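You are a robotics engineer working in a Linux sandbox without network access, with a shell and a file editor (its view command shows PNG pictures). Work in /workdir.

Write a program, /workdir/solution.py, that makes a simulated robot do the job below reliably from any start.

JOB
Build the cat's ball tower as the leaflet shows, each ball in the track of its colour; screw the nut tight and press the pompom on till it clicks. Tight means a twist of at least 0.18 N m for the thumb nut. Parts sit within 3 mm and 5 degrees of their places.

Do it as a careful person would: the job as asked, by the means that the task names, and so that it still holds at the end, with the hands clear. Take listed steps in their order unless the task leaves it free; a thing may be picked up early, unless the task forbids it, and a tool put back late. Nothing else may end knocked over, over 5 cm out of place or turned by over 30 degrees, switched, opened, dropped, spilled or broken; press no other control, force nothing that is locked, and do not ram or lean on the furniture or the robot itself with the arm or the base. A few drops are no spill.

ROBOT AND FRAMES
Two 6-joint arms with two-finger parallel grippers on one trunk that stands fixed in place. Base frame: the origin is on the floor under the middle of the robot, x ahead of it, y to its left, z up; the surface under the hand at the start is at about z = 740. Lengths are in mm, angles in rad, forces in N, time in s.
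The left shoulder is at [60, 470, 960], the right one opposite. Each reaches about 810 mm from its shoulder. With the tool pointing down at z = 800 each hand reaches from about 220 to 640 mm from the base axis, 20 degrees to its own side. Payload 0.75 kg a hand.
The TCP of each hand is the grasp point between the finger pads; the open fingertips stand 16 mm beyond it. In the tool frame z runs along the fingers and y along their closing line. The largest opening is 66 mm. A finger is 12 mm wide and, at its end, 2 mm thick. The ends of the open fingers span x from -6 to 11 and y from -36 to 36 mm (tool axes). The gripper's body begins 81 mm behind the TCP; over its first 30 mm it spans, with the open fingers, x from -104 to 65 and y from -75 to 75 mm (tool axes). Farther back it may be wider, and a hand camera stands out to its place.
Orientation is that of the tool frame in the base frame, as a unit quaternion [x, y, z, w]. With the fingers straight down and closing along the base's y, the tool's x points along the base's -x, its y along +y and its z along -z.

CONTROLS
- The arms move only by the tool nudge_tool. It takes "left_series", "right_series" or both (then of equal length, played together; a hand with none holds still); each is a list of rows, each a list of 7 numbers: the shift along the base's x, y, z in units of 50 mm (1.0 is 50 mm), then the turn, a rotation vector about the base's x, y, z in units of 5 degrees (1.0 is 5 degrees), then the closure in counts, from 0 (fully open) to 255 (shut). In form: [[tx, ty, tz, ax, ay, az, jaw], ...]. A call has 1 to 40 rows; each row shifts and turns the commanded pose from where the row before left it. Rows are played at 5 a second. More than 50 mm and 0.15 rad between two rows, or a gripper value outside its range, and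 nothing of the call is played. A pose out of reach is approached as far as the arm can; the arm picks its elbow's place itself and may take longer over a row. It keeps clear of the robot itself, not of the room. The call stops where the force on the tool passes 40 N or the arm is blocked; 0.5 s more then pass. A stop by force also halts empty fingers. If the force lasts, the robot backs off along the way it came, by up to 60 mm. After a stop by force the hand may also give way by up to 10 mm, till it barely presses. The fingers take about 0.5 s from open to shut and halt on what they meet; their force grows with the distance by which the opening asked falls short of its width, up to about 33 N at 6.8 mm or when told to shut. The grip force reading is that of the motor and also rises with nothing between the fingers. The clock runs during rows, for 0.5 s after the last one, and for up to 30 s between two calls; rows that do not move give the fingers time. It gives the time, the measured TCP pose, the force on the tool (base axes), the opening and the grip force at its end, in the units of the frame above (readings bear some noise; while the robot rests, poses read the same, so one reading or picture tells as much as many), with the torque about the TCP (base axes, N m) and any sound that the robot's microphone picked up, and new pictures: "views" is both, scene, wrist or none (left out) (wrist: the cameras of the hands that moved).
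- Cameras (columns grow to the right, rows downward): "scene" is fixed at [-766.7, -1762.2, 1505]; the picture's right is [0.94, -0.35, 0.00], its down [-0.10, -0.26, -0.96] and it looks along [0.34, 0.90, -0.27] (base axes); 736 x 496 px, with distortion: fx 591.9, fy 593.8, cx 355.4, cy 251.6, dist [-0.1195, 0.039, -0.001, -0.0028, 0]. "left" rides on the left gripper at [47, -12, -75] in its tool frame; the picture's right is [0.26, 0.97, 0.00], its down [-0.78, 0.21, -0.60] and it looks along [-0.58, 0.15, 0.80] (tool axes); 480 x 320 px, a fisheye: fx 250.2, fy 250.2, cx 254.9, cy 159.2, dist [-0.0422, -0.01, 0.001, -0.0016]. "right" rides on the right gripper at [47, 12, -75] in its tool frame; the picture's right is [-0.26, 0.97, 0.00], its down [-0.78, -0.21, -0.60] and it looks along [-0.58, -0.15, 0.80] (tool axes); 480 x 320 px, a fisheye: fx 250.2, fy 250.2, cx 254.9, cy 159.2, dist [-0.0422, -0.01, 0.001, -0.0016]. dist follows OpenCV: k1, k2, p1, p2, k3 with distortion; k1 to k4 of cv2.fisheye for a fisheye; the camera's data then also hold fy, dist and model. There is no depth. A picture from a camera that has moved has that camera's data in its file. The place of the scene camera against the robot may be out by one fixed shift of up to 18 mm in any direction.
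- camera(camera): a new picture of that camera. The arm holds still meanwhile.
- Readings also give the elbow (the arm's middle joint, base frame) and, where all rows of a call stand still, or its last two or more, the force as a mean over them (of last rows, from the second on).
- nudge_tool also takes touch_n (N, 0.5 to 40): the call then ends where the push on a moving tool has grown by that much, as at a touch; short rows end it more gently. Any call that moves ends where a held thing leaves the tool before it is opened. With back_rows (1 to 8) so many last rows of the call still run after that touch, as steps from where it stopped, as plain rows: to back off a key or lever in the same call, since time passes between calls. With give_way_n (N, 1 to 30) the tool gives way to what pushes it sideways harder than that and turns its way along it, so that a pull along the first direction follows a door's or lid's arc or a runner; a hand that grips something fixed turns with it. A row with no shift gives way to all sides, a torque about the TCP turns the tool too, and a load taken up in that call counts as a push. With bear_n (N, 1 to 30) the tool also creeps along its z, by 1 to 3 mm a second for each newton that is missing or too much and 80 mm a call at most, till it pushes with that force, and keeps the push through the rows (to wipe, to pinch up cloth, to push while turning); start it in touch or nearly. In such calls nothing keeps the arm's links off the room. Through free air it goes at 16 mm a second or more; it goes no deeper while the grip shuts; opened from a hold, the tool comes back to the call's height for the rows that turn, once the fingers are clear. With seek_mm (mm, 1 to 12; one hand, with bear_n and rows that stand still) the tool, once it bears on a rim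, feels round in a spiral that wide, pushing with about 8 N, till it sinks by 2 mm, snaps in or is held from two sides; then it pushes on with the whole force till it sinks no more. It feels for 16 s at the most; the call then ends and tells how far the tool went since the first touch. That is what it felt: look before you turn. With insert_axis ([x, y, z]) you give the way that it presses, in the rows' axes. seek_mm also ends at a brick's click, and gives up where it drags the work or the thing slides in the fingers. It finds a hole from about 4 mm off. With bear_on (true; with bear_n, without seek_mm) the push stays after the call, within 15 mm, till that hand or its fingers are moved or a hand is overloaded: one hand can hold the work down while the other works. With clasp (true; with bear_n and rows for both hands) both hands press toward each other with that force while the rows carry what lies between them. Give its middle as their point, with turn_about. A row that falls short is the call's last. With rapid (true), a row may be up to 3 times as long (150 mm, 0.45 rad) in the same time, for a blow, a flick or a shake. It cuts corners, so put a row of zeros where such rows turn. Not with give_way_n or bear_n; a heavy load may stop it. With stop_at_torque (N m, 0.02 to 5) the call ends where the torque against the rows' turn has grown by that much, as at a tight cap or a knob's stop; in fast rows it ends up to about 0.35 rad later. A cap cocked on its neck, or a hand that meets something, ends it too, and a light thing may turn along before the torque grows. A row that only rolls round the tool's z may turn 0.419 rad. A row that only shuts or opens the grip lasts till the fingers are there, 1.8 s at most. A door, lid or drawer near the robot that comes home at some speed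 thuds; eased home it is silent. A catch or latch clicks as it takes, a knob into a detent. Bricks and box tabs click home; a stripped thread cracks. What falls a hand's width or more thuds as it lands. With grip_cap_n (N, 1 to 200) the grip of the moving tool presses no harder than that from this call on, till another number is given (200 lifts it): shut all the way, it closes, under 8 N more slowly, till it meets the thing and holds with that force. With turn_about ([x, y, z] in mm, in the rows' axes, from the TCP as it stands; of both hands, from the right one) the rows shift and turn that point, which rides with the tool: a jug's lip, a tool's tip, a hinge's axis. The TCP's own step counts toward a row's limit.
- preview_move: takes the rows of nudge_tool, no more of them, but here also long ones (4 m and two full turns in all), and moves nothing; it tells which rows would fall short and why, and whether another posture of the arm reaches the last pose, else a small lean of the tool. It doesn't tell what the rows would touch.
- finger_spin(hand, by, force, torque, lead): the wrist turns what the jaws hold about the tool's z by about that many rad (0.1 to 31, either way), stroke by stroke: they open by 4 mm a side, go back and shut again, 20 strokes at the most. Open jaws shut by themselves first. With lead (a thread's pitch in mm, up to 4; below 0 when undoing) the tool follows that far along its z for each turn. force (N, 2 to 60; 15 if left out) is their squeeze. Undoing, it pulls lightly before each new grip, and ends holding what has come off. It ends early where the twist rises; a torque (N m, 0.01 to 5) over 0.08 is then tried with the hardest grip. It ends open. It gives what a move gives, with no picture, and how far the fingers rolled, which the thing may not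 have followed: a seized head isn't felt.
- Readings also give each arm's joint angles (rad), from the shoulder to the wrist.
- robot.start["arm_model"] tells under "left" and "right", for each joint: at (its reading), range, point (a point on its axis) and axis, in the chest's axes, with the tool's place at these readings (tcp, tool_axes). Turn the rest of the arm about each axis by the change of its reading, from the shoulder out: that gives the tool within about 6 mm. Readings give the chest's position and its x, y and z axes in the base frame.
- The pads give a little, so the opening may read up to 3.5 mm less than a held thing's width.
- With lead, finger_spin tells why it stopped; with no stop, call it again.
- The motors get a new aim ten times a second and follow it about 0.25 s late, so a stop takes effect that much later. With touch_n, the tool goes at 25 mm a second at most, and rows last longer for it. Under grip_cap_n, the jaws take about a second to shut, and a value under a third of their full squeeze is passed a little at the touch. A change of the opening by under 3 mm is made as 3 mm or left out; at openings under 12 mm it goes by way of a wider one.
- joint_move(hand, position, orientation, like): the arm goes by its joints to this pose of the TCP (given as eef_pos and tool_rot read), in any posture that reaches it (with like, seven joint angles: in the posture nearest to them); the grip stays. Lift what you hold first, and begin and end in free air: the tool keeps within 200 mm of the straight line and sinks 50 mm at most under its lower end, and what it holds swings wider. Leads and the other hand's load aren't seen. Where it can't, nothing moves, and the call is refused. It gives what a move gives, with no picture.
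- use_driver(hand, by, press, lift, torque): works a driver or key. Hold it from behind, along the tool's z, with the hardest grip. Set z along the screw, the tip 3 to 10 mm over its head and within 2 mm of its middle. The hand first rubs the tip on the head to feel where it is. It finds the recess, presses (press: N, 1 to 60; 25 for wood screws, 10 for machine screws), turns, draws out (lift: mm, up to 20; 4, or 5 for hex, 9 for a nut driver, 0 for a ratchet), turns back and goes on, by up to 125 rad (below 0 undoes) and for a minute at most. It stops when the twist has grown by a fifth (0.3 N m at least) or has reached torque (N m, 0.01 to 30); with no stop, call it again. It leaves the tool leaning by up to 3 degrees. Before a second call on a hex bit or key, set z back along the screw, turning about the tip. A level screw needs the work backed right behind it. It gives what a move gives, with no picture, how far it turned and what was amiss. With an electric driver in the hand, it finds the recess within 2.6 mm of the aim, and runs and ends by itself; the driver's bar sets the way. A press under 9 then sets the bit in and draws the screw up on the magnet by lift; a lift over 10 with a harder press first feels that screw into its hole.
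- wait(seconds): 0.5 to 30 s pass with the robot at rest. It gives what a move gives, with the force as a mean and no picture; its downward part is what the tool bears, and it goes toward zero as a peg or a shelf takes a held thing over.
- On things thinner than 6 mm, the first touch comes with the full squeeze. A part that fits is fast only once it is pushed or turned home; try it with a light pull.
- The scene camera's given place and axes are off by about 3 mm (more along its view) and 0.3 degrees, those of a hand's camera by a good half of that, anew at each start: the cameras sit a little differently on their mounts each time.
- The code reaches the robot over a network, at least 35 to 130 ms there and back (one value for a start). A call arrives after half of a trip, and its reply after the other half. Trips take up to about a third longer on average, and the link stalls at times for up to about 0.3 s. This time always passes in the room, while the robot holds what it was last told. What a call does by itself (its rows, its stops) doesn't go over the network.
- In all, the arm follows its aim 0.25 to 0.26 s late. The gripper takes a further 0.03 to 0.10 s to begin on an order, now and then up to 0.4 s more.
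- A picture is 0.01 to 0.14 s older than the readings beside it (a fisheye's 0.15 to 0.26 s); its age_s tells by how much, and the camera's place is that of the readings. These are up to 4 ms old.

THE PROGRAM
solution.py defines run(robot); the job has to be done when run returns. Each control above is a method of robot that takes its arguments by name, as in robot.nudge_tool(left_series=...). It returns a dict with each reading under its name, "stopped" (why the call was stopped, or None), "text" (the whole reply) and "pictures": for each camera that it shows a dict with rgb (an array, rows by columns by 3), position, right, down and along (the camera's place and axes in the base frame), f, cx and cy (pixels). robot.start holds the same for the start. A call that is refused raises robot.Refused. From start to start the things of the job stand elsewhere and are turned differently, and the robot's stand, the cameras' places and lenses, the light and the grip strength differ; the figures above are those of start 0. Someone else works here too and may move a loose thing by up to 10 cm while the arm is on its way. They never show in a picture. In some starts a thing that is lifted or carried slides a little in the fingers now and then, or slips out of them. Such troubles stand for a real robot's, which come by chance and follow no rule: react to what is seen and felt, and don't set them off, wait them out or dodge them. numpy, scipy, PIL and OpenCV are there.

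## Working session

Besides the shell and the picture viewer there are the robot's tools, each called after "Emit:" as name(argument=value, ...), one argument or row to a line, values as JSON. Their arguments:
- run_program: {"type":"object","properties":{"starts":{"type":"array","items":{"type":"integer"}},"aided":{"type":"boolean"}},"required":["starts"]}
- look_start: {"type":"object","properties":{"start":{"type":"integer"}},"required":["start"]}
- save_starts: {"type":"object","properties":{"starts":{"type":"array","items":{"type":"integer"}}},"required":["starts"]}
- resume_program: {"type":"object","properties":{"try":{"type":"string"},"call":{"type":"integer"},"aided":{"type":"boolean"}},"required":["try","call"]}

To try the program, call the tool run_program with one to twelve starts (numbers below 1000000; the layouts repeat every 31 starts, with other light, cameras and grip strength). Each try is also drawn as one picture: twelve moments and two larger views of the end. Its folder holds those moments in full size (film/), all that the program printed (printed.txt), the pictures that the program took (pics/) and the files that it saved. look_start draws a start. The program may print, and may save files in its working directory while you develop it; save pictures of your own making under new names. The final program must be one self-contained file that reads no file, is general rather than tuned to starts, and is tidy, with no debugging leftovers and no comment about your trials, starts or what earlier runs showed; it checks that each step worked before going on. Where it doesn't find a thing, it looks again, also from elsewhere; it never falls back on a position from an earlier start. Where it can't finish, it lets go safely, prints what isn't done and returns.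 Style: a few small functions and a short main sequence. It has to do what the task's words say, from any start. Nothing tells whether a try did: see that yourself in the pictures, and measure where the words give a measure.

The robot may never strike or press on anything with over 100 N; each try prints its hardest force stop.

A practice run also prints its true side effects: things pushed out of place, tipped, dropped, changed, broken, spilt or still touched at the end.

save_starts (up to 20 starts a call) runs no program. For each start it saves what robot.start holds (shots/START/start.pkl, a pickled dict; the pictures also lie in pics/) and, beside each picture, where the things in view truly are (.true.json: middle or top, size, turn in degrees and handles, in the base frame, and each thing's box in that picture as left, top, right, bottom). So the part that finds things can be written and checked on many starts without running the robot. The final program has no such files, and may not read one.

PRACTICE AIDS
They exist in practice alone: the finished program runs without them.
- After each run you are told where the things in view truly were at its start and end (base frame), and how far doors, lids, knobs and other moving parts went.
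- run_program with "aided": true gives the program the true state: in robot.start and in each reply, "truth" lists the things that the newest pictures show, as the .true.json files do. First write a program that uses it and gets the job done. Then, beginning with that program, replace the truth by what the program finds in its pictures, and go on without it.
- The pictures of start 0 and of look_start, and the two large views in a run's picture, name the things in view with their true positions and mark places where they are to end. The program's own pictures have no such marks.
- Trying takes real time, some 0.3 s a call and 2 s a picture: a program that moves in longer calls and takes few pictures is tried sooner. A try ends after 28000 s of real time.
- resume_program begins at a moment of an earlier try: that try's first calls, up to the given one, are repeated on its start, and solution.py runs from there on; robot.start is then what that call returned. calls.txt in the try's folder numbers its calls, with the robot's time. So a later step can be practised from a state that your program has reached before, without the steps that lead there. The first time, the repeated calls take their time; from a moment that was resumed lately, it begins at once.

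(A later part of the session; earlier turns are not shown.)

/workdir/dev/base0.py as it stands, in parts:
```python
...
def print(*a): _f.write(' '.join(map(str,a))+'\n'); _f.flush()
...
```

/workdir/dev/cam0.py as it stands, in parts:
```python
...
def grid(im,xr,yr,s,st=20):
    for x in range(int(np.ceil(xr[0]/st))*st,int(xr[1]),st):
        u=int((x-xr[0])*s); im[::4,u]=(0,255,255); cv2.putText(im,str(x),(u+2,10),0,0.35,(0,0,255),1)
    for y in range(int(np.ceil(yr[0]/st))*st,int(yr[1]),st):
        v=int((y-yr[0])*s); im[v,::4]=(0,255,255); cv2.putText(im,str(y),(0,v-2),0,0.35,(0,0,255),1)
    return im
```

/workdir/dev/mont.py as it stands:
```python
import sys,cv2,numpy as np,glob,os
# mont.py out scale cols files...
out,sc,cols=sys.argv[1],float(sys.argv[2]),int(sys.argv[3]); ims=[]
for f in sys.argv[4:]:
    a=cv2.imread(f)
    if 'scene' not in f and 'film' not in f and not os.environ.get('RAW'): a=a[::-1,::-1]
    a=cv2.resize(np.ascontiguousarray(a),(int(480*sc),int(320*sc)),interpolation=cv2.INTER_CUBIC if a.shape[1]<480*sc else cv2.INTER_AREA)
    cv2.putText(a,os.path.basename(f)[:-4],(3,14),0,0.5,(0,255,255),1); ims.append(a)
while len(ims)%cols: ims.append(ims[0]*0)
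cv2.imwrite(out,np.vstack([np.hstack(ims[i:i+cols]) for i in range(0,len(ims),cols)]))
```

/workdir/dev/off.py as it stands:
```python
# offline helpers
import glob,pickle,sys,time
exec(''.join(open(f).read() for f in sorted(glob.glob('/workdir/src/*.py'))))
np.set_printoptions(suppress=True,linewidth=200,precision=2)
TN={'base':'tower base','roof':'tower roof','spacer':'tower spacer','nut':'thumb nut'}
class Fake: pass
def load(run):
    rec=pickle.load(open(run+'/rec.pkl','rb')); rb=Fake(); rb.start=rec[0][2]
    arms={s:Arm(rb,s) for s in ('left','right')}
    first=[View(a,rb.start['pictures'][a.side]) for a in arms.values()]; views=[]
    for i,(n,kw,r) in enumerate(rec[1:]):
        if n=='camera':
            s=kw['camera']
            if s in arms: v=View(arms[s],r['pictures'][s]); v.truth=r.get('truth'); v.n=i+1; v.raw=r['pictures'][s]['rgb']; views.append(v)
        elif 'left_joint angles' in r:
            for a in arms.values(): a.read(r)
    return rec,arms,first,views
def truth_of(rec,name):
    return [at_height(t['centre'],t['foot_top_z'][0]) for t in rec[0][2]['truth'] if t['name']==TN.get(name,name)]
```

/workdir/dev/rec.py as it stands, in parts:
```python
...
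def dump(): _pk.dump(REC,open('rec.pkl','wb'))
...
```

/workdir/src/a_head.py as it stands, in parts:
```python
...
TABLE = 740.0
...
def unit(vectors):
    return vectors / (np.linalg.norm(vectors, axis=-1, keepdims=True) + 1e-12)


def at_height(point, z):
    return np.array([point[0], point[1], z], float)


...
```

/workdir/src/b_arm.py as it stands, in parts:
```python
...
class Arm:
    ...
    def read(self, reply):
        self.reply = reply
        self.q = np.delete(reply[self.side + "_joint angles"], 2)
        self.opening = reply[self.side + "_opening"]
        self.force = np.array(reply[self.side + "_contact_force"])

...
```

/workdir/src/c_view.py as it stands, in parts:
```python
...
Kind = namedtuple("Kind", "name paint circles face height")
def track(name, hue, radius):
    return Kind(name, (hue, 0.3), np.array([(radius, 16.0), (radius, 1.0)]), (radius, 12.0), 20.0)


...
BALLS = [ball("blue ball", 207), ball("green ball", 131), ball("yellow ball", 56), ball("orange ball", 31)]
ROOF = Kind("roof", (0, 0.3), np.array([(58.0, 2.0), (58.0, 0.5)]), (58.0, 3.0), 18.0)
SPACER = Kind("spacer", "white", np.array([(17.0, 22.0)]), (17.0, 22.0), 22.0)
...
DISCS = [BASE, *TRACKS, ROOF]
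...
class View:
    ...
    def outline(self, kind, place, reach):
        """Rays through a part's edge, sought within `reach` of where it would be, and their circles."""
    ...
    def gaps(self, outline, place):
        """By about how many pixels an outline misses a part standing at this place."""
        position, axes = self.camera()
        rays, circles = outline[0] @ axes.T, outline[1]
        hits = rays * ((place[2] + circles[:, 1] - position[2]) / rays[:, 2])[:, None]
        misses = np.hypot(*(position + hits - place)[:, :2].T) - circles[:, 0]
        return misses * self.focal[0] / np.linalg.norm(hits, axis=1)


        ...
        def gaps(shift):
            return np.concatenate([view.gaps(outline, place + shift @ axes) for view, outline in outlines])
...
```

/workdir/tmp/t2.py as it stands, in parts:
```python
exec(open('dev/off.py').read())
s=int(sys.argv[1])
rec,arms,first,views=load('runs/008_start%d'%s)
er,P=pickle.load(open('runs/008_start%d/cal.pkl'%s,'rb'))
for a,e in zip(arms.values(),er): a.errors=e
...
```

View /workdir/tmp/m.png

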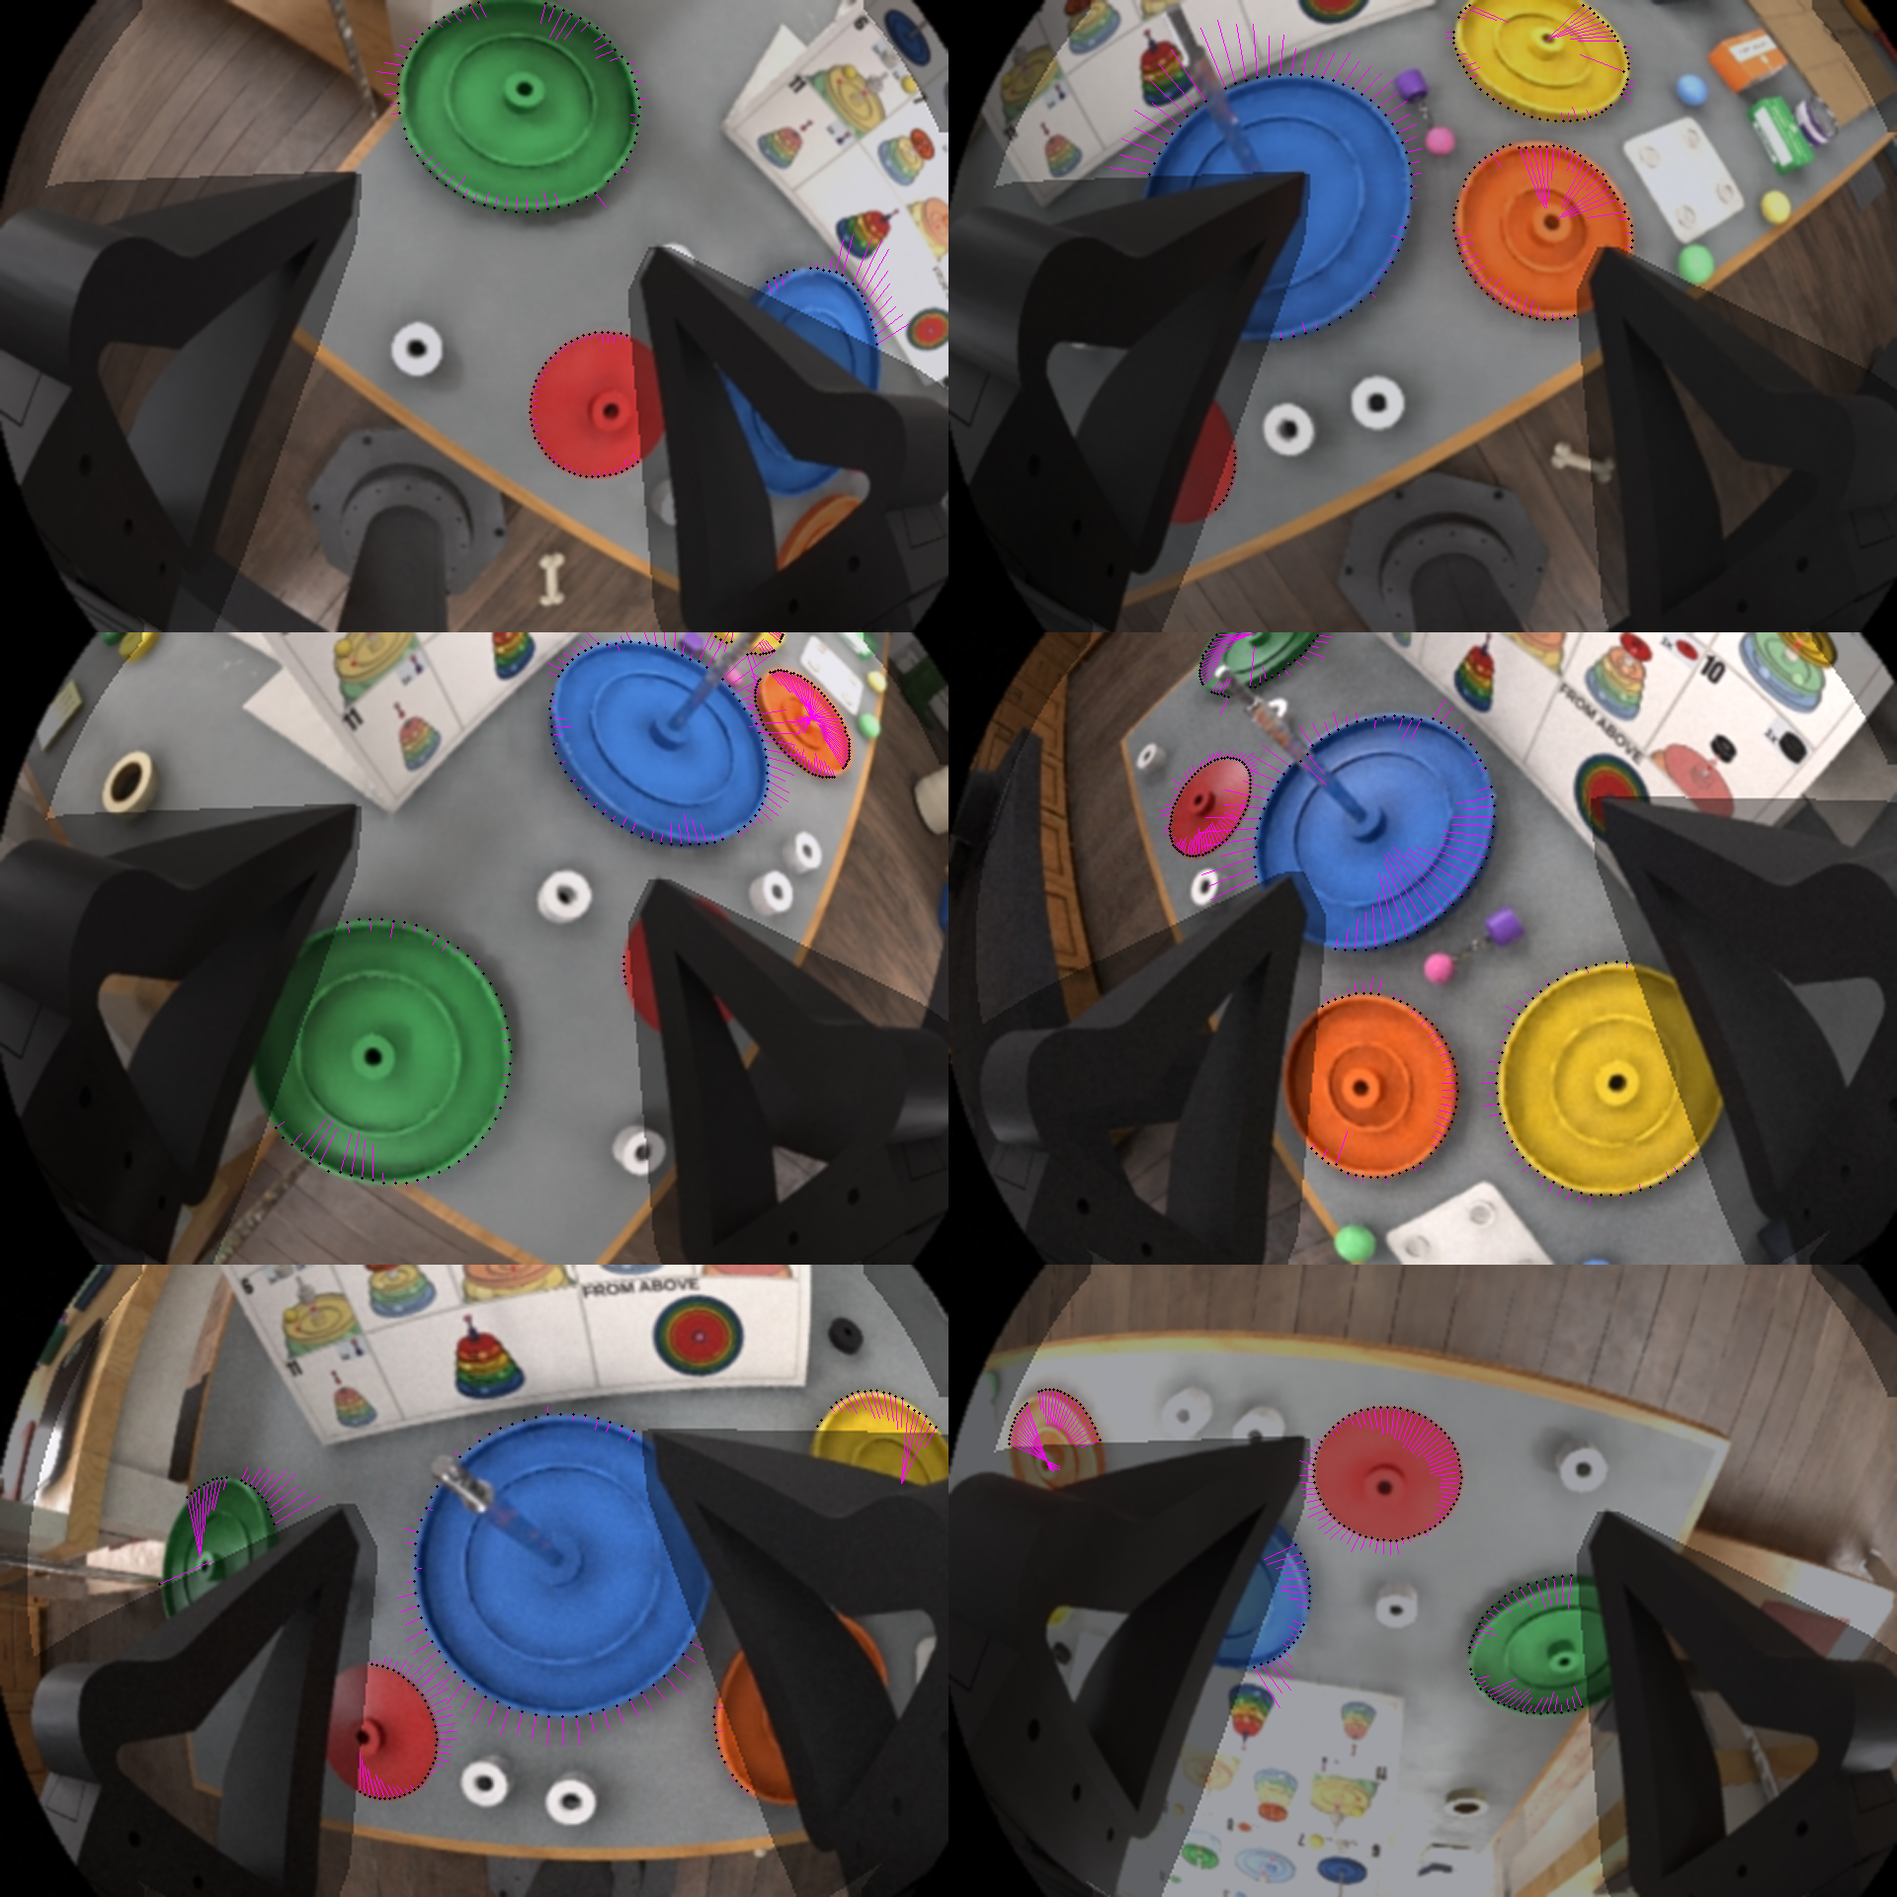

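```bash
cd /workdir && cat > tmp/t3.py <<'E'
exec(open('dev/off.py').read())
from scipy.sparse import lil_matrix
class Free(View):
    def __init__(s,v): s.__dict__=dict(v.__dict__); s.base=v.camera(); s.d=np.zeros(6)
    def camera(s): return s.base[0]+s.d[:3], Rotation.from_rotvec(s.d[3:]/300).as_matrix()@s.base[1]
out={}
for s in map(int,sys.argv[1:]):
    rec,arms,first,views=load('runs/008_start%d'%s)
    er,P=pickle.load(open('runs/008_start%d/cal.pkl'%s,'rb'))
    for a,e in zip(arms.values(),er): a.errors=e
    V=[Free(v) for v in views]; K={k.name:k for k in DISCS}
    ex=np.zeros(9)
    for it,reach in enumerate((9,4,2.5)):
        O=[]
        for i,v in enumerate(V):
            for k in DISCS:
                if unit(v.camera()[0]-P[k.name])[2]<0.62: continue
                o=v.outline(k,P[k.name],reach)
                if len(o[0])>12: O.append((i,k.name,o))
        names=list(P)
        def res(x):
            for i,v in enumerate(V): v.d=x[6*i:6*i+6]
            p=x[6*len(V):6*len(V)+10].reshape(5,2); e=x[6*len(V)+10:]
            r=[]
            for i,n,(rays,c) in O:
                c=c.copy(); j=names.index(n); c[:,0]+=e[j]*(j>0)
                if n!='roof': c[:,1]+=np.where(c[:,1]>8,0,e[5])
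                else: c[:,1]+=e[6]
                rr=np.hypot(rays[:,0],rays[:,1]); an=np.arctan2(rr,rays[:,2]); an2=an*(1+e[7]/100+e[8]/100*an**2)
                rays=np.column_stack([rays[:,:2]/rr[:,None]*np.sin(an2)[:,None],np.cos(an2)])
                r.append(V[i].gaps((rays,c),at_height(p[j],TABLE)))
            return np.r_[np.concatenate(r),x[:6*len(V)]/10,e[0]]
        x0=np.r_[np.concatenate([v.d for v in V]),np.concatenate([P[n][:2] for n in names]),ex]
        m=len(res(x0)); S=lil_matrix((m,len(x0))); a=0
        for i,n,o in O: S[a:a+len(o[0]),6*i:6*i+6]=1; S[a:a+len(o[0]),6*len(V):]=1; a+=len(o[0])
        for j in range(6*len(V)): S[a+j,j]=1
        S[-1,-9]=1
        from scipy.optimize._numdiff import approx_derivative,group_columns
        g=group_columns(S)
        r=least_squares(res,x0,jac=lambda x:approx_derivative(res,x,method='2-point',abs_step=1e-5,sparsity=(S,g)).toarray(),loss='cauchy',f_scale=[2,0.7,0.4][it],max_nfev=15); f=res(r.x); ex=r.x[-9:]
        for j,n in enumerate(names): P[n]=at_height(r.x[6*len(V)+2*j:][:2],TABLE)
    print(s,'median',np.median(np.abs(f[:a])).round(3),names,ex)
    for i,v in enumerate(V): print('  ',v.arm.side,sum(len(o[0]) for j,n,o in O if j==i),v.d[:3],np.degrees(v.d[3:]/300),np.degrees(v.q).round())
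    pickle.dump(([(i,n,o) for i,n,o in O],P,[v.camera() for v in V]),open('runs/008_start%d/free.pkl'%s,'wb'))
E
python tmp/t3.py 13 1; python tmp/t3.py 3 8 11 14 | grep median
```

```text
13 median 0.242 ['green track', 'roof', 'base', 'orange track', 'yellow track'] [ 0.   -0.    1.3  -0.02  0.46  1.04 -3.29  0.08  0.94]
   left 133 [-0.45 -1.72 -2.69] [ 0.6  -0.09 -0.18] [ 46.  15.  89. -36.  70. -95.]
   left 102 [-1.61  0.25 -2.48] [ 0.26 -0.36  0.06] [  37.   29.   71.  -39.   52. -119.]
   left 122 [ 3.05  4.06 -3.74] [-0.32  0.45  0.15] [  44.   34.   61.  -25.   45. -143.]
   left 260 [13.45  3.39  0.3 ] [-0.3   2.13 -0.11] [  57.   33.   60.  -30.   68. -119.]
   left 163 [ 0.33  6.17 -2.92] [-1.01  0.13  0.27] [  62.   48.   37.  -22.   54. -149.]
   left 209 [ 2.43  7.39 -3.2 ] [-0.99  0.3   0.03] [  52.   50.   33.  -18.   53. -156.]
   left 221 [ 5.83  8.22 -2.67] [-1.15  0.82 -0.05] [ 44.  50.  33.  17.  53. 156.]
   left 157 [ 4.79  2.12 -0.09] [-0.14  0.82 -0.13] [ 38.  32.  60.  30.  68. 119.]
   left 121 [-4.46 -1.23 -0.89] [ 0.43 -0.76  0.06] [ 17.  29.  71.  39.  52. 119.]
   right 145 [-7.8  -3.6   2.35] [ 0.03 -1.26  0.4 ] [-15.   2. 106.  37.  68.  91.]
   right 97 [-3.44  7.96  2.31] [-1.35 -0.7  -0.22] [-11.  18.  87.  42.  48. 113.]
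   right 85 [-0.6  -3.41 -0.32] [ 0.62 -0.43  0.05] [  0.  53.  26.  20.  60. 151.]
   right 217 [-11.83   1.07   0.57] [-0.1  -2.14  0.26] [  8.  31.  66.  44.  65. 105.]
   right 99 [-16.47  30.31  -3.48] [-4.93 -2.65 -0.38] [15. 13. 89. 31. 76. 90.]
   right 172 [ 0.19 -0.77  2.05] [0.18 0.05 0.14] [ 37.  18.  85.  29.  45. 133.]
   right 199 [-4.09 -4.04 -1.01] [ 0.8  -0.75  0.13] [ 29.  28.  71.  32.  45. 133.]
   right 146 [ 0.61 -4.56  0.19] [ 0.89 -0.17  0.27] [  43.   28.   71.  -32.   45. -132.]
   right 184 [ 3.25  1.14 -0.11] [-0.19  0.45  0.32] [ 41.  13.  89. -31.  76. -90.]
   right 64 [-0.35 -2.8  -0.94] [ 0.85 -0.23  0.15] [  10.   54.   25.  -20.   61. -152.]
   right 129 [19.02 -3.87  4.47] [0.09 2.66 0.96] [ 17.   2. 105. -37.  68. -91.]
1 median 0.217 ['green track', 'roof', 'base', 'yellow track', 'orange track'] [ 0.    0.13  1.39  0.95  0.14  0.09 -1.31 -0.26  1.52]
   left 149 [ 9.11 -3.1   4.51] [ 0.73  1.62 -0.49] [ 53.  -5. 113. -37.  68. -88.]
   left 112 [-1.23  2.55 -0.95] [-0.33  0.09 -0.19] [  39.    9.  102.  -46.   47. -107.]
   left 142 [ 8.07  3.79 -2.8 ] [-0.45  1.55 -0.06] [  48.   13.   96.  -34.   35. -131.]
   left 226 [17.43  0.04  1.91] [ 0.    3.02 -0.06] [  64.   12.   92.  -34.   60. -110.]
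   left 163 [-1.9   4.5  -4.13] [-1.01  0.07  0.51] [  69.   24.   78.  -29.   40. -138.]
   left 209 [ 6.38  7.1  -2.92] [-1.06  1.29  0.16] [  56.   23.   81.  -27.   34. -144.]
   left 216 [ 4.95  5.16 -1.43] [-0.77  1.01  0.1 ] [ 47.  23.  80.  26.  34. 145.]
   left 161 [11.94 -3.81  1.54] [ 0.52  2.36 -0.2 ] [ 41.  12.  92.  34.  60. 110.]
   left 146 [-2.44 -2.6   0.16] [ 0.43 -0.1  -0.03] [ 15.   8. 102.  46.  46. 107.]
   right 120 [ -8.55 -22.66 -10.67] [ 3.18 -1.68  0.73] [-11. -15. 124.  37.  70.  85.]
   right 122 [-8.34  7.35  5.53] [-1.68 -1.43  0.11] [ -8.   1. 111.  48.  46. 104.]
   right 63 [ 8.35  3.05 -1.06] [-1.01  1.31 -0.82] [  4.  25.  76.  29.  40. 138.]
   right 230 [-13.18  -2.45   1.33] [ 0.25 -2.09  0.26] [15. 17. 88. 47. 61. 96.]
   right 129 [-5.74 19.63 -0.19] [-3.43 -0.7   0.23] [ 27.   3. 102.  32.  74.  86.]
   right 201 [3.65 0.01 5.6 ] [-0.08  0.88  0.1 ] [ 48.  13.  92.  31.  43. 131.]
   right 215 [-0.38 -6.44  0.11] [1.   0.16 0.11] [ 38.  19.  86.  37.  41. 126.]
   right 138 [-0.96 -5.64 -0.17] [0.87 0.06 0.26] [  54.   20.   85.  -36.   41. -127.]
   right 147 [2.67 0.54 1.51] [-0.3   0.63  0.21] [ 57.   3. 102. -31.  74. -87.]
   right 56 [-0.49 -5.65  0.69] [ 0.85 -0.35  0.16] [  16.   26.   76.  -28.   40. -139.]
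   right 89 [ -3.78 -25.24  -6.73] [ 3.34 -0.91  1.  ] [ 33. -15. 124. -37.  70. -86.]
3 median 0.213 ['base', 'green track', 'roof', 'yellow track', 'orange track'] [ 0.   -1.51 -0.93 -1.61 -1.62 -0.1  -2.36 -2.4   2.93]
8 median 0.233 ['green track', 'roof', 'base', 'yellow track', 'orange track'] [-0.    0.03  1.44  0.95  0.02 -0.06 -2.82 -0.19  1.61]
11 median 0.218 ['base', 'green track', 'roof', 'orange track', 'yellow track'] [-0.   -0.71 -0.59 -0.86  0.38 -0.68 -3.72 -1.4   3.03]
14 median 0.231 ['green track', 'roof', 'base', 'orange track', 'yellow track'] [ 0.    0.5   2.06 -0.02  0.89 -1.07 -5.02 -1.03  2.27]
```

```bash
cd /workdir && timeout 500 python tmp/ba.py 2>&1 | cut -c1-220; cat tmp/cal.py | head -30; cat runs/008_start1/pics/009_left.json
```

```text
runs/007_start7 left free 0.487
   q            0.816 [ 0.2 -0.6  0.8  0.2 -1.5  8.3]
   q+tool       0.772 [ 0.2  0.1  0.3  0.3 -1.5  9.1  0.3 -0.1 -4.5  0.   0.4  0.8]
   q+toolrot    0.792 [ 0.3 -0.5  0.6 -0.  -1.5 10.6  0.1 -0.2  2. ]
   q+grav       0.764 [ 0.2 -1.4  1.3  0.2 -1.5  8.2 -0.   0.1 -0.1  0.4  0.2 -0.1]
   q+basepos    0.732 [ 0.   0.6 -0.1  0.2 -1.5  8.1 -3.6  0.2  6.3]
   q+tool+grav  0.729 [ 0.3 -1.   0.4  0.  -1.4  8.8 -0.5  1.4 -2.8  0.4  0.1  0.6  0.   0.1  0.   0.  -0.8 -0. ]
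   all          0.672 [-0.  -1.   0.4  0.2 -1.4  7.9 -0.2 -1.4 -1.7 -0.3  0.2 -0.3 -0.   0.   0.   0.  -0.1 -0.1 -3.5 -4.1  4.   0.9  0.1  0. ]
runs/007_start7 right free 0.455
   q            0.769 [ 0.3  0.6 -0.9 -1.2  2.  -0.4]
   q+tool       0.717 [ 0.2  1.2 -1.1 -1.3  1.8 -0.1  4.3  0.9 -1.1  0.5 -0.3 -0.1]
   q+toolrot    0.743 [ 0.2  0.8 -1.  -1.3  1.9  0.   0.3  0.  -0.3]
   q+grav       0.747 [ 0.3  0.6 -1.4 -1.1  2.  -0.5 -0.   0.   0.1  0.1 -0.6  0. ]
   q+basepos    0.71 [ 0.5  1.6 -0.9 -1.4  1.8 -0.2  3.9  0.8  9.4]
   q+tool+grav  0.711 [ 0.2  1.6 -1.8 -1.6  1.7 -0.1  4.9  0.6 -2.3  0.5 -0.2  0.  -0.  -0.   0.2 -0.6 -0.1  0. ]
   all          0.594 [ 0.4 -2.   0.6 -0.9  2.3 -0.5 -2.6  4.3  0.6  0.2  0.5  0.7 -0.   0.1 -0.1  1.  -0.1  0.   9.3  5.2 11.3 -1.6  1.6  0. ]
runs/007_start15 left free 0.496
   q            0.955 [ 1.2 -0.4  0.5 -1.3 -2.5  1.1]
   q+tool       0.874 [ 1.  -0.2  0.1 -1.2 -2.3  0.  -8.1  0.6 -3.7  0.1  0.9 -0.9]
   q+toolrot    0.909 [ 1.6  0.3 -0.2 -1.9 -2.5  9.6  0.  -0.4  7.4]
   q+grav       0.903 [ 1.  -0.6  0.4 -0.8 -2.8  0.9 -0.   0.1  0.  -0.1  0.8 -0.2]
   q+basepos    0.775 [  0.5   1.2  -1.1  -1.3  -2.3   0.6 -10.2  -1.4   3.4]
   q+tool+grav  0.881 [ 0.9 -1.3  0.5 -1.2 -2.5 -0.3 -8.6  2.7 -1.1  0.4  0.9 -1.   0.   0.1  0.   0.9  0.1 -0. ]
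   all          0.688 [ 0.3 -2.   0.1 -1.4 -2.1 -0.1 -2.8  1.4 -0.1 -0.2  0.1 -0.7 -0.   0.1 -0.   0.1 -0.5 -0.  -6.6 -5.8  4.   1.5  1.1 -0. ]
runs/007_start15 right free 0.437
   q            0.727 [ 0.7  0.6 -0.7 -2.9  1.  -5. ]
   q+tool       0.684 [ 0.9  0.9 -0.6 -3.2  0.8 -0.4  6.  -0.9 -1.4  0.3 -0.1 -4.2]
   q+toolrot    0.718 [ 0.9  0.4 -0.4 -3.2  1.  -2.5 -0.1  0.3 -2.2]
   q+grav       0.702 [ 0.6  0.9 -0.6 -2.7  1.1 -5.2 -0.  -0.  -0.   0.1 -0.4  0.1]
   q+basepos    0.669 [ 0.9  1.2 -0.3 -3.1  0.7 -4.9  4.3  2.8  9. ]
   q+tool+grav  0.673 [ 0.9  2.6 -1.2 -3.3  1.2 -0.4  6.8 -2.9 -5.3  0.  -0.3 -4.3  0.  -0.1 -0.1 -1.1 -0.7  0.1]
   all          0.552 [ 1.  -0.9  0.9 -3.   1.2  0.1 -0.1  0.2 -2.3 -0.1  0.6 -4.4 -0.  -0.  -0.1  0.8 -0.1  0.   9.4  6.2 11.9 -1.4  1.5  0.1]
import sys,json; sys.path.insert(0,'dev')
from cam0 import *
from scipy.optimize import least_squares
from scipy.ndimage import map_coordinates as mc
run=sys.argv[1]; st=run.split('start')[1]
LOG,QL=pickle.load(open(run+'/log.pkl','rb'))
T=json.load(open(f'shots/{st}/pics/000_scene.true.json'))['things']
RAD={'tower base':(106,760,(105,20)),'green track':(94,760,(62,20)),'yellow track':(82,760,(24,8)),'orange track':(70,760,(9,8)),'tower roof':(58,743,(0,6))}
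def fit(p):
    rgb=p['rgb'].astype(np.float32); hsv=cv2.cvtColor(p['rgb'],cv2.COLOR_RGB2HSV)
    sat=(rgb.max(2)-rgb.min(2)); dark=cv2.dilate((rgb.max(2)<55).astype(np.uint8),np.ones((7,7)))
    a=np.linspace(0,2*np.pi,90,endpoint=False); U=np.stack([np.cos(a),np.sin(a),0*a],1)
    P=[];N=[];H=[]
    for t in T:
        if t['name'] in RAD:
            r,z,h=RAD[t['name']]; c=np.array([*t['centre'][:2],z]); q=c+r*U
            far=((q-p['position'])*U).sum(1)>0
            q[~far,2]=740; P.append(q); N.append(U); H+= [h]*90
    P=np.vstack(P);N=np.vstack(N);H=np.array(H)
    R0=camR(p); x=np.zeros(6)
    def pr(x,P): return projc(p,(P-p['position']-x[:3])@(Rot.from_rotvec(x[3:]/57.3).as_matrix()@R0))
    for w in (16,12,8,5,3,3):
        u=pr(x,P); tg=pr(x,P+np.cross([0,0,1],N))-u; n=np.stack([tg[:,1],-tg[:,0]],1); n*=np.sign((n*(pr(x,P+N)-u)).sum(1))[:,None]; n/=np.linalg.norm(n,axis=1)[:,None]
        s=np.arange(-w,w+.01,0.25); S=u[:,None]+s[None,:,None]*n[:,None]
        g=lambda S,im,o=1: mc(im,[S[...,1],S[...,0]],order=o,cval=0)
        e=g(S-n[:,None]*.8,sat)-g(S+n[:,None]*.8,sat)
        hu=g(S-2*n[:,None],hsv[...,0].astype(float),0); e*=np.abs((hu-H[:,:1]+90)%180-90)<H[:,1:]
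        e*=g(S+4*n[:,None],sat)<45
        k=e.argmax(1); E=S[np.arange(len(S)),k]
        ok=(e.max(1)>15)&(g(E,dark,0)==0)&(E[:,0]>5)&(E[:,0]<475)&(E[:,1]>5)&(E[:,1]<315)
{"position": [347.6, 275.8, 1092.7], "right": [0.6073, -0.7811, 0.145], "down": [-0.7925, -0.6085, 0.0418], "along": [0.0555, -0.1402, -0.9886], "f": 250.2, "cx": 254.9, "cy": 159.2, "fy": 250.2, "dist": [-0.0422, -0.01, 0.001, -0.0016], "model": "fisheye", "age_s": 0.194}
```

```bash
cd /workdir && ls runs/004_start7/pics/*.png runs/005_start7/pics/*.png runs/006_start7/pics/*.png runs/002_start1/pics/*.png | grep -v scene | grep -v 000_ | head -40 > tmp/l.txt; wc -l tmp/l.txt; python dev/mont.py tmp/m.png 0.5 8 $(cat tmp/l.txt); cat tmp/l.txt | tr '\n' ' ' | sed 's/runs\///g; s/pics\///g'
```

```text
40 tmp/l.txt
004_start7/003_right.png 004_start7/005_right.png 004_start7/007_right.png 004_start7/010_right.png 004_start7/012_right.png 004_start7/014_right.png 004_start7/017_right.png 004_start7/020_right.png 004_start7/024_right.png 004_start7/029_right.png 004_start7/034_left.png 004_start7/037_left.png 004_start7/043_left.png 004_start7/045_left.png 004_start7/046_right.png 004_start7/048_right.png 004_start7/051_left.png 005_start7/005_left.png 005_start7/007_left.png 005_start7/009_left.png 005_start7/014_left.png 005_start7/018_left.png 005_start7/020_left.png 005_start7/022_left.png 005_start7/029_right.png 005_start7/031_right.png 005_start7/034_right.png 005_start7/037_right.png 005_start7/040_right.png 005_start7/043_right.png 005_start7/047_right.png 005_start7/052_right.png 006_start7/007_left.png 006_start7/009_left.png 006_start7/012_left.png 006_start7/014_left.png 006_start7/017_left.png 006_start7/019_left.png 006_start7/022_left.png 006_start7/024_left.png 
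```

View /workdir/tmp/m.png

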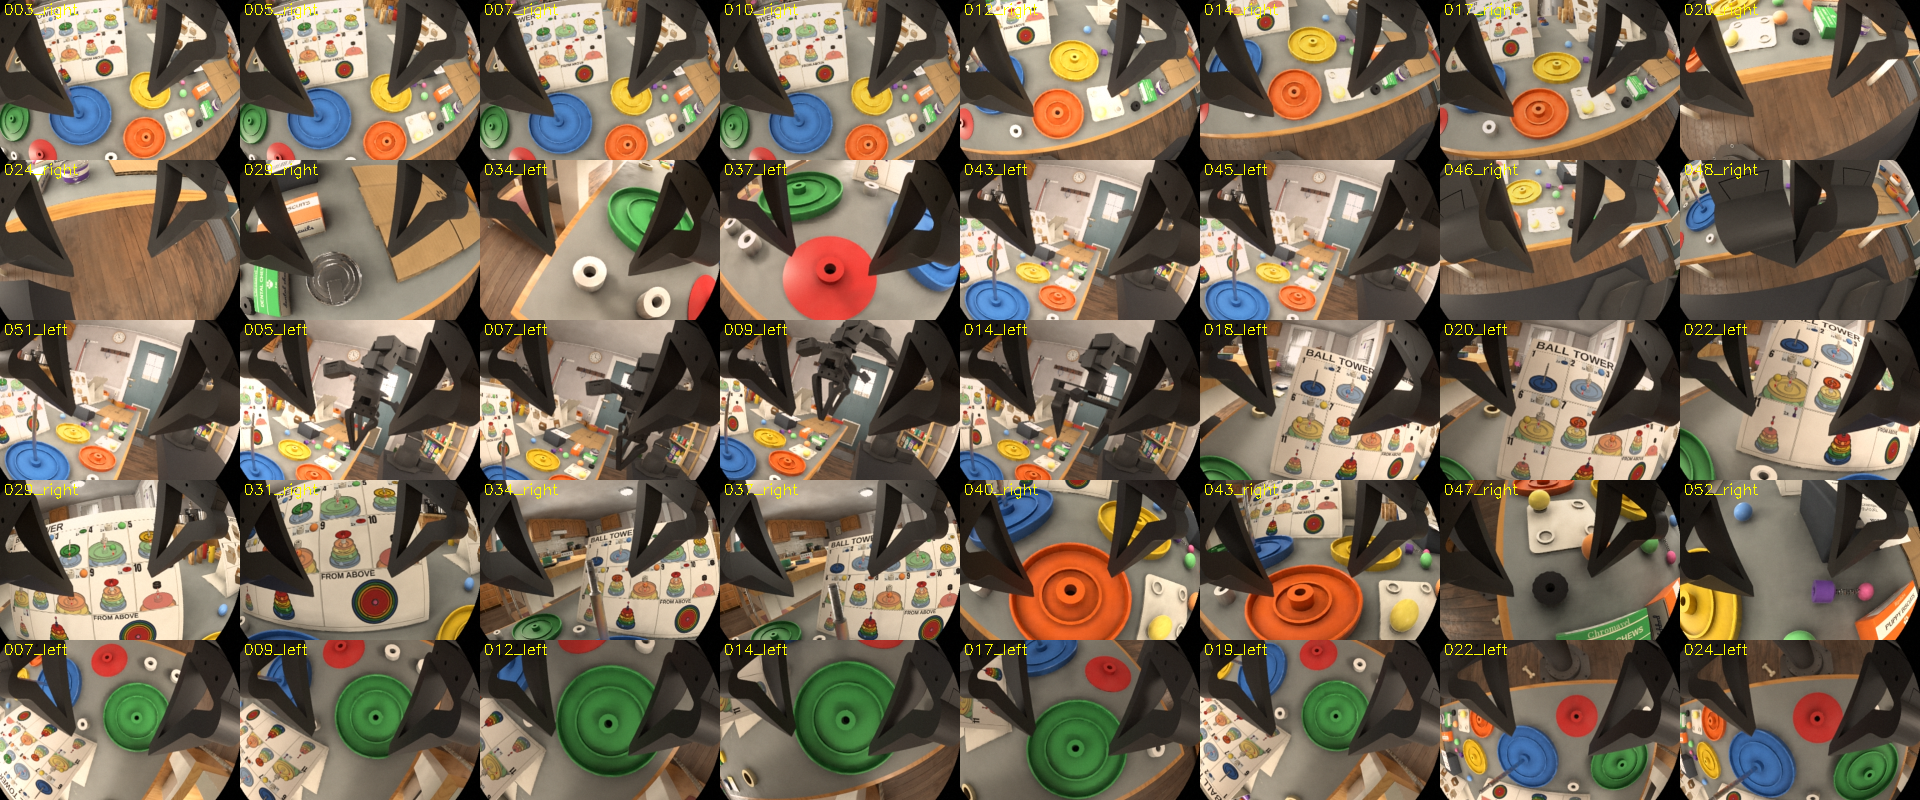

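```bash
cd /workdir && python dev/mont.py tmp/m.png 2 2 runs/005_start7/pics/040_right.png runs/005_start7/pics/043_right.png runs/004_start7/pics/037_left.png runs/005_start7/pics/052_right.png
```

```text
(no output)
```

View /workdir/tmp/m.png

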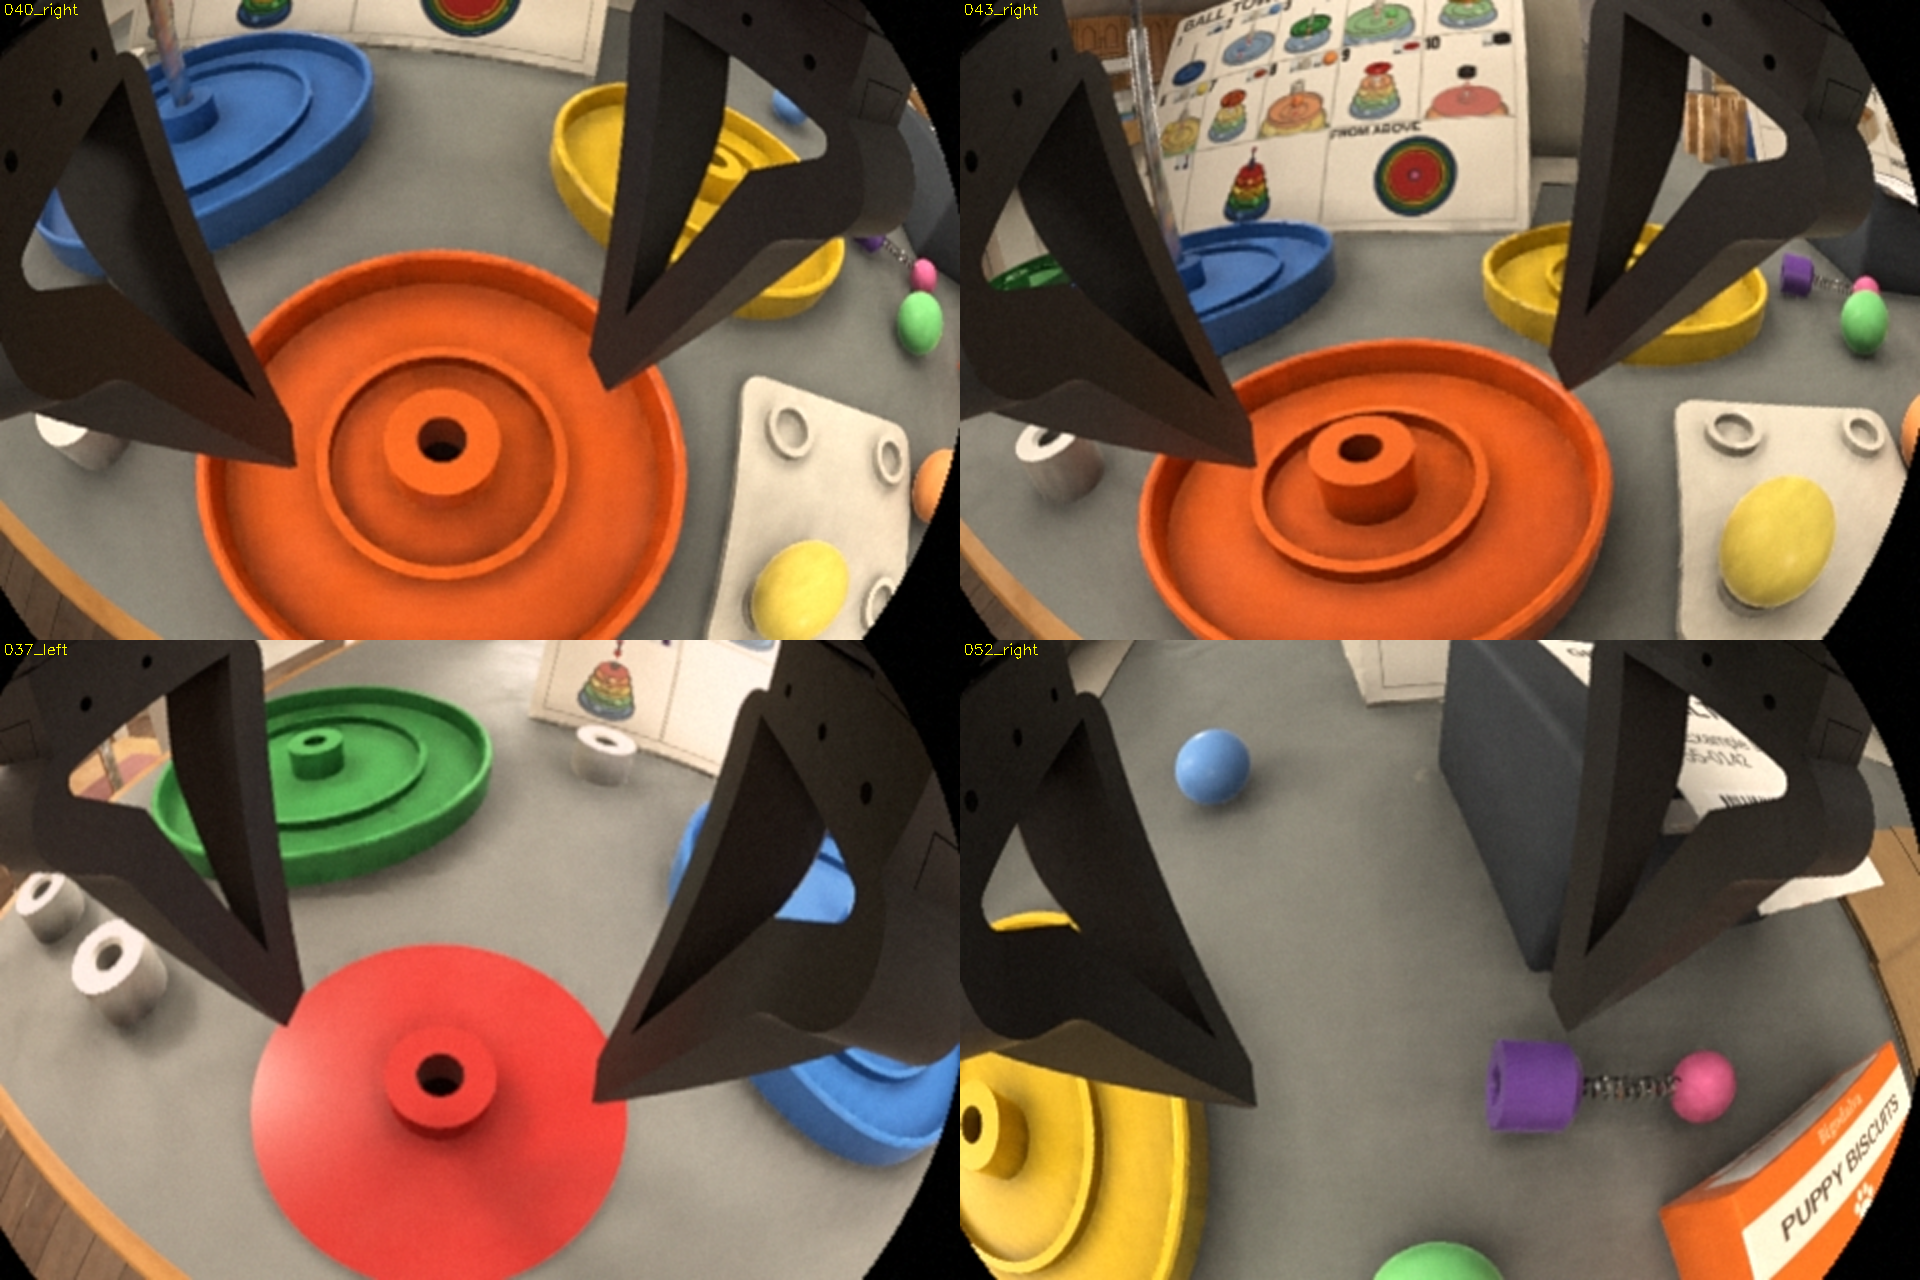

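```bash
cd /workdir && python - <<'E'
s=open('src/c_view.py').read()
s=s.replace("""        misses = np.hypot(*(position + hits - place)[:, :2].T) - circles[:, 0]
        return misses * self.focal[0] / np.linalg.norm(hits, axis=1)""","""        spokes = (position + hits - place) * [1, 1, 0]
        length, distance = np.linalg.norm(spokes, axis=1), np.linalg.norm(hits, axis=1)
        across = np.sqrt(1 - ((spokes * hits).sum(1) / length / distance) ** 2)
        return (length - circles[:, 0]) * across * self.focal[0] / distance""")
s=s.replace("[(radius, 16.0), (radius, 1.0)]","[(radius, 19.0), (radius, 1.0)]")
open('src/c_view.py','w').write(s)
E
cat > tmp/t3.py <<'E'
exec(open('dev/off.py').read())
from scipy.sparse import lil_matrix
from scipy.optimize._numdiff import approx_derivative,group_columns
class Free(View):
    def __init__(s,v): s.__dict__=dict(v.__dict__); s.base=v.camera(); s.set(np.zeros(6))
    def set(s,d): s.d=d; s.c=s.base[0]+s.d[:3], Rotation.from_rotvec(s.d[3:]/300).as_matrix()@s.base[1]
    def camera(s): return s.c
def hole(h): return Kind('hole','black',np.array([(6.4,h)]),None,h)
for s in map(int,sys.argv[2:]):
    rec,arms,first,views=load('runs/008_start%d'%s)
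    er,P=pickle.load(open('runs/008_start%d/cal.pkl'%s,'rb'))
    for a,e in zip(arms.values(),er): a.errors=e
    V=[Free(v) for v in views]
    off=np.mean([P[n]-truth_of(rec,n)[0] for n in P],0)
    F=[(k,k.name,0 if k is not ROOF else 1) for k in DISCS]+[(hole(k.height),k.name,2) for k in DISCS[1:]]
    for i,p in enumerate(truth_of(rec,'spacer')): P['s%d'%i]=p+off; F.append((SPACER,'s%d'%i,3))
    for k in BALLS:
        p=truth_of(rec,k.name)[0]; t=[t for t in rec[0][2]['truth'] if t['name']==k.name][0]
        if t['centre'][2]==756: P[k.name]=at_height(p+off,TABLE); F.append((k,k.name,4))
    names=list(P); ex=np.zeros(14)
    for it,reach in enumerate((7,4,2.5,2)):
        O=[]
        for i,v in enumerate(V):
            for k,n,ty in F:
                if unit(v.camera()[0]-P[n])[2]<0.62 or (ty>1 and it<1): continue
                o=v.outline(k,P[n],reach)
                if ty>1: o=(o[0][::3],o[1][::3])
                if len(o[0])>12: O.append((i,n,ty,o))
        nv=6*len(V); npl=2*len(names); LENS=int(sys.argv[1])
        def res(x):
            for i,v in enumerate(V): v.set(x[6*i:6*i+6])
            p=x[nv:nv+npl].reshape(-1,2); e=x[nv+npl:]; r=[]
            for i,n,ty,(rays,c) in O:
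                c=c.copy(); c[:,0]+=e[ty]
                if ty==0: c[:,1]+=np.where(c[:,1]>8,e[5],e[6])
                if ty==1: c[:,1]+=e[7]
                if LENS:
                    rr=np.hypot(rays[:,0],rays[:,1]); an=np.arctan2(rr,rays[:,2]); an2=an*(1+e[8]/100+e[9]/100*an**2)
                    xy=rays[:,:2]/rr[:,None]*an2[:,None]+e[10:12]/250*(V[i].arm.sign>0)+e[12:14]/250*(V[i].arm.sign<0); an2=np.linalg.norm(xy,axis=1)
                    rays=np.column_stack([xy*(np.sin(an2)/an2)[:,None],np.cos(an2)])
                r.append(V[i].gaps((rays,c),at_height(p[names.index(n)],TABLE)))
            tr=np.array([truth_of(rec,n)[0][:2] for n in names[:5]])+off[:2]
            return np.r_[np.concatenate(r),x[:nv]/20,e/10,(p[:5]-tr).ravel()*2]
        x0=np.r_[np.concatenate([v.d for v in V]),np.concatenate([P[n][:2] for n in names]),ex]
        m=len(res(x0)); S=lil_matrix((m,len(x0))); a=0
        for i,n,ty,o in O:
            L=len(o[0]); S[a:a+L,6*i:6*i+6]=1; S[a:a+L,nv+npl:]=1; j=nv+2*names.index(n); S[a:a+L,j:j+2]=1; a+=L
        for j in range(nv): S[a+j,j]=1
        for j in range(14): S[a+nv+j,nv+npl+j]=1
        for j in range(10): S[a+nv+14+j,nv+j]=1
        g=group_columns(S)
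        r=least_squares(res,x0,jac=lambda x:approx_derivative(res,x,method='2-point',abs_step=1e-5,sparsity=(S,g)).toarray(),loss='soft_l1',f_scale=[1,0.5,0.3,0.3][it],max_nfev=10); f=res(r.x); ex=r.x[-14:]
        for j,n in enumerate(names): P[n]=at_height(r.x[nv+2*j:][:2],TABLE)
    ty=np.concatenate([[t]*len(o[0]) for i,n,t,o in O])
    print(s,'median',np.array([np.median(np.abs(f[:a][ty==t])) for t in range(5)]),'dr',ex[:5],'top,bot,roof',ex[5:8],'lens',ex[8:])
    pickle.dump((O,P,[v.camera() for v in V],ex),open('runs/008_start%d/free.pkl'%s,'wb'))
E
(python tmp/t3.py 0 13 1 3 > tmp/o1.txt &  python tmp/t3.py 1 13 1 3 > tmp/o2.txt; wait); cat tmp/o1.txt tmp/o2.txt
```

```text
13 median [0.32 0.09 0.14 0.18 0.2 ] dr [-0.94 -1.16 -0.6   0.11  0.25] top,bot,roof [-1.66  2.59  0.08] lens [0. 0. 0. 0. 0. 0.]
1 median [0.3  0.1  0.19 0.22 0.27] dr [-0.38 -0.93 -0.82  0.23  0.45] top,bot,roof [-2.21  2.13  0.24] lens [0. 0. 0. 0. 0. 0.]
3 median [0.3  0.09 0.2  0.18 0.22] dr [-0.67 -1.27 -0.78  0.19  0.76] top,bot,roof [-1.99  2.3  -0.26] lens [0. 0. 0. 0. 0. 0.]
13 median [0.3  0.12 0.18 0.19 0.26] dr [-0.6  -0.93 -0.5   0.13  0.26] top,bot,roof [-1.66  1.92 -0.2 ] lens [-0.71  1.55 -1.12 -0.3  -0.55 -0.4 ]
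1 median [0.28 0.13 0.24 0.21 0.17] dr [-0.16 -0.47 -0.65  0.27  0.4 ] top,bot,roof [-0.59  1.47  0.15] lens [-3.11  4.19 -1.24  0.61  1.71 -1.24]
3 median [0.28 0.18 0.23 0.29 0.19] dr [-0.15 -0.77 -0.53  0.23  1.94] top,bot,roof [-1.43  0.   -0.79] lens [-2.57  3.62 -3.01  0.34  1.28 -1.72]
```

```bash
cd /workdir && python tmp/t3.py 0 13 1 3 >/dev/null; cat > tmp/t4.py <<'E'
exec(open('dev/off.py').read())
import matplotlib; matplotlib.use('Agg'); import matplotlib.pyplot as plt
fig,ax=plt.subplots(5,2,figsize=(18,13))
for s in (13,1,3):
    O,P,C,ex=pickle.load(open('runs/008_start%d/free.pkl'%s,'rb'))
    for i,n,ty,(rays,c) in O:
        if ty>1: continue
        j=[k.name for k in DISCS].index(n); pos,axes=C[i]; r=rays@axes.T
        h=pos+r*((TABLE+c[:,1]-pos[2])/r[:,2])[:,None]-P[n]; u=unit(h*[1,1,0])
        d=np.hypot(h[:,0],h[:,1])-c[:,0]; sl=(r*u).sum(1)/-r[:,2]
        ax[j,1].plot(sl,d,'.',ms=3); m=np.abs(sl)<0.45
        ax[j,0].plot(np.degrees(np.arctan2(u[m,1],u[m,0])),d[m],'.',ms=3); ax[j,0].set_title(n)
for a in ax.ravel(): a.set_ylim(-4,4); a.grid()
plt.tight_layout(); plt.savefig('tmp/m.png',dpi=80)
E
python tmp/t4.py
```

```text
Traceback (most recent call last):
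  File "/workdir/tmp/t4.py", line 2, in <module>
    import matplotlib; matplotlib.use('Agg'); import matplotlib.pyplot as plt
    ^^^^^^^^^^^^^^^^^
ModuleNotFoundError: No module named 'matplotlib'
```

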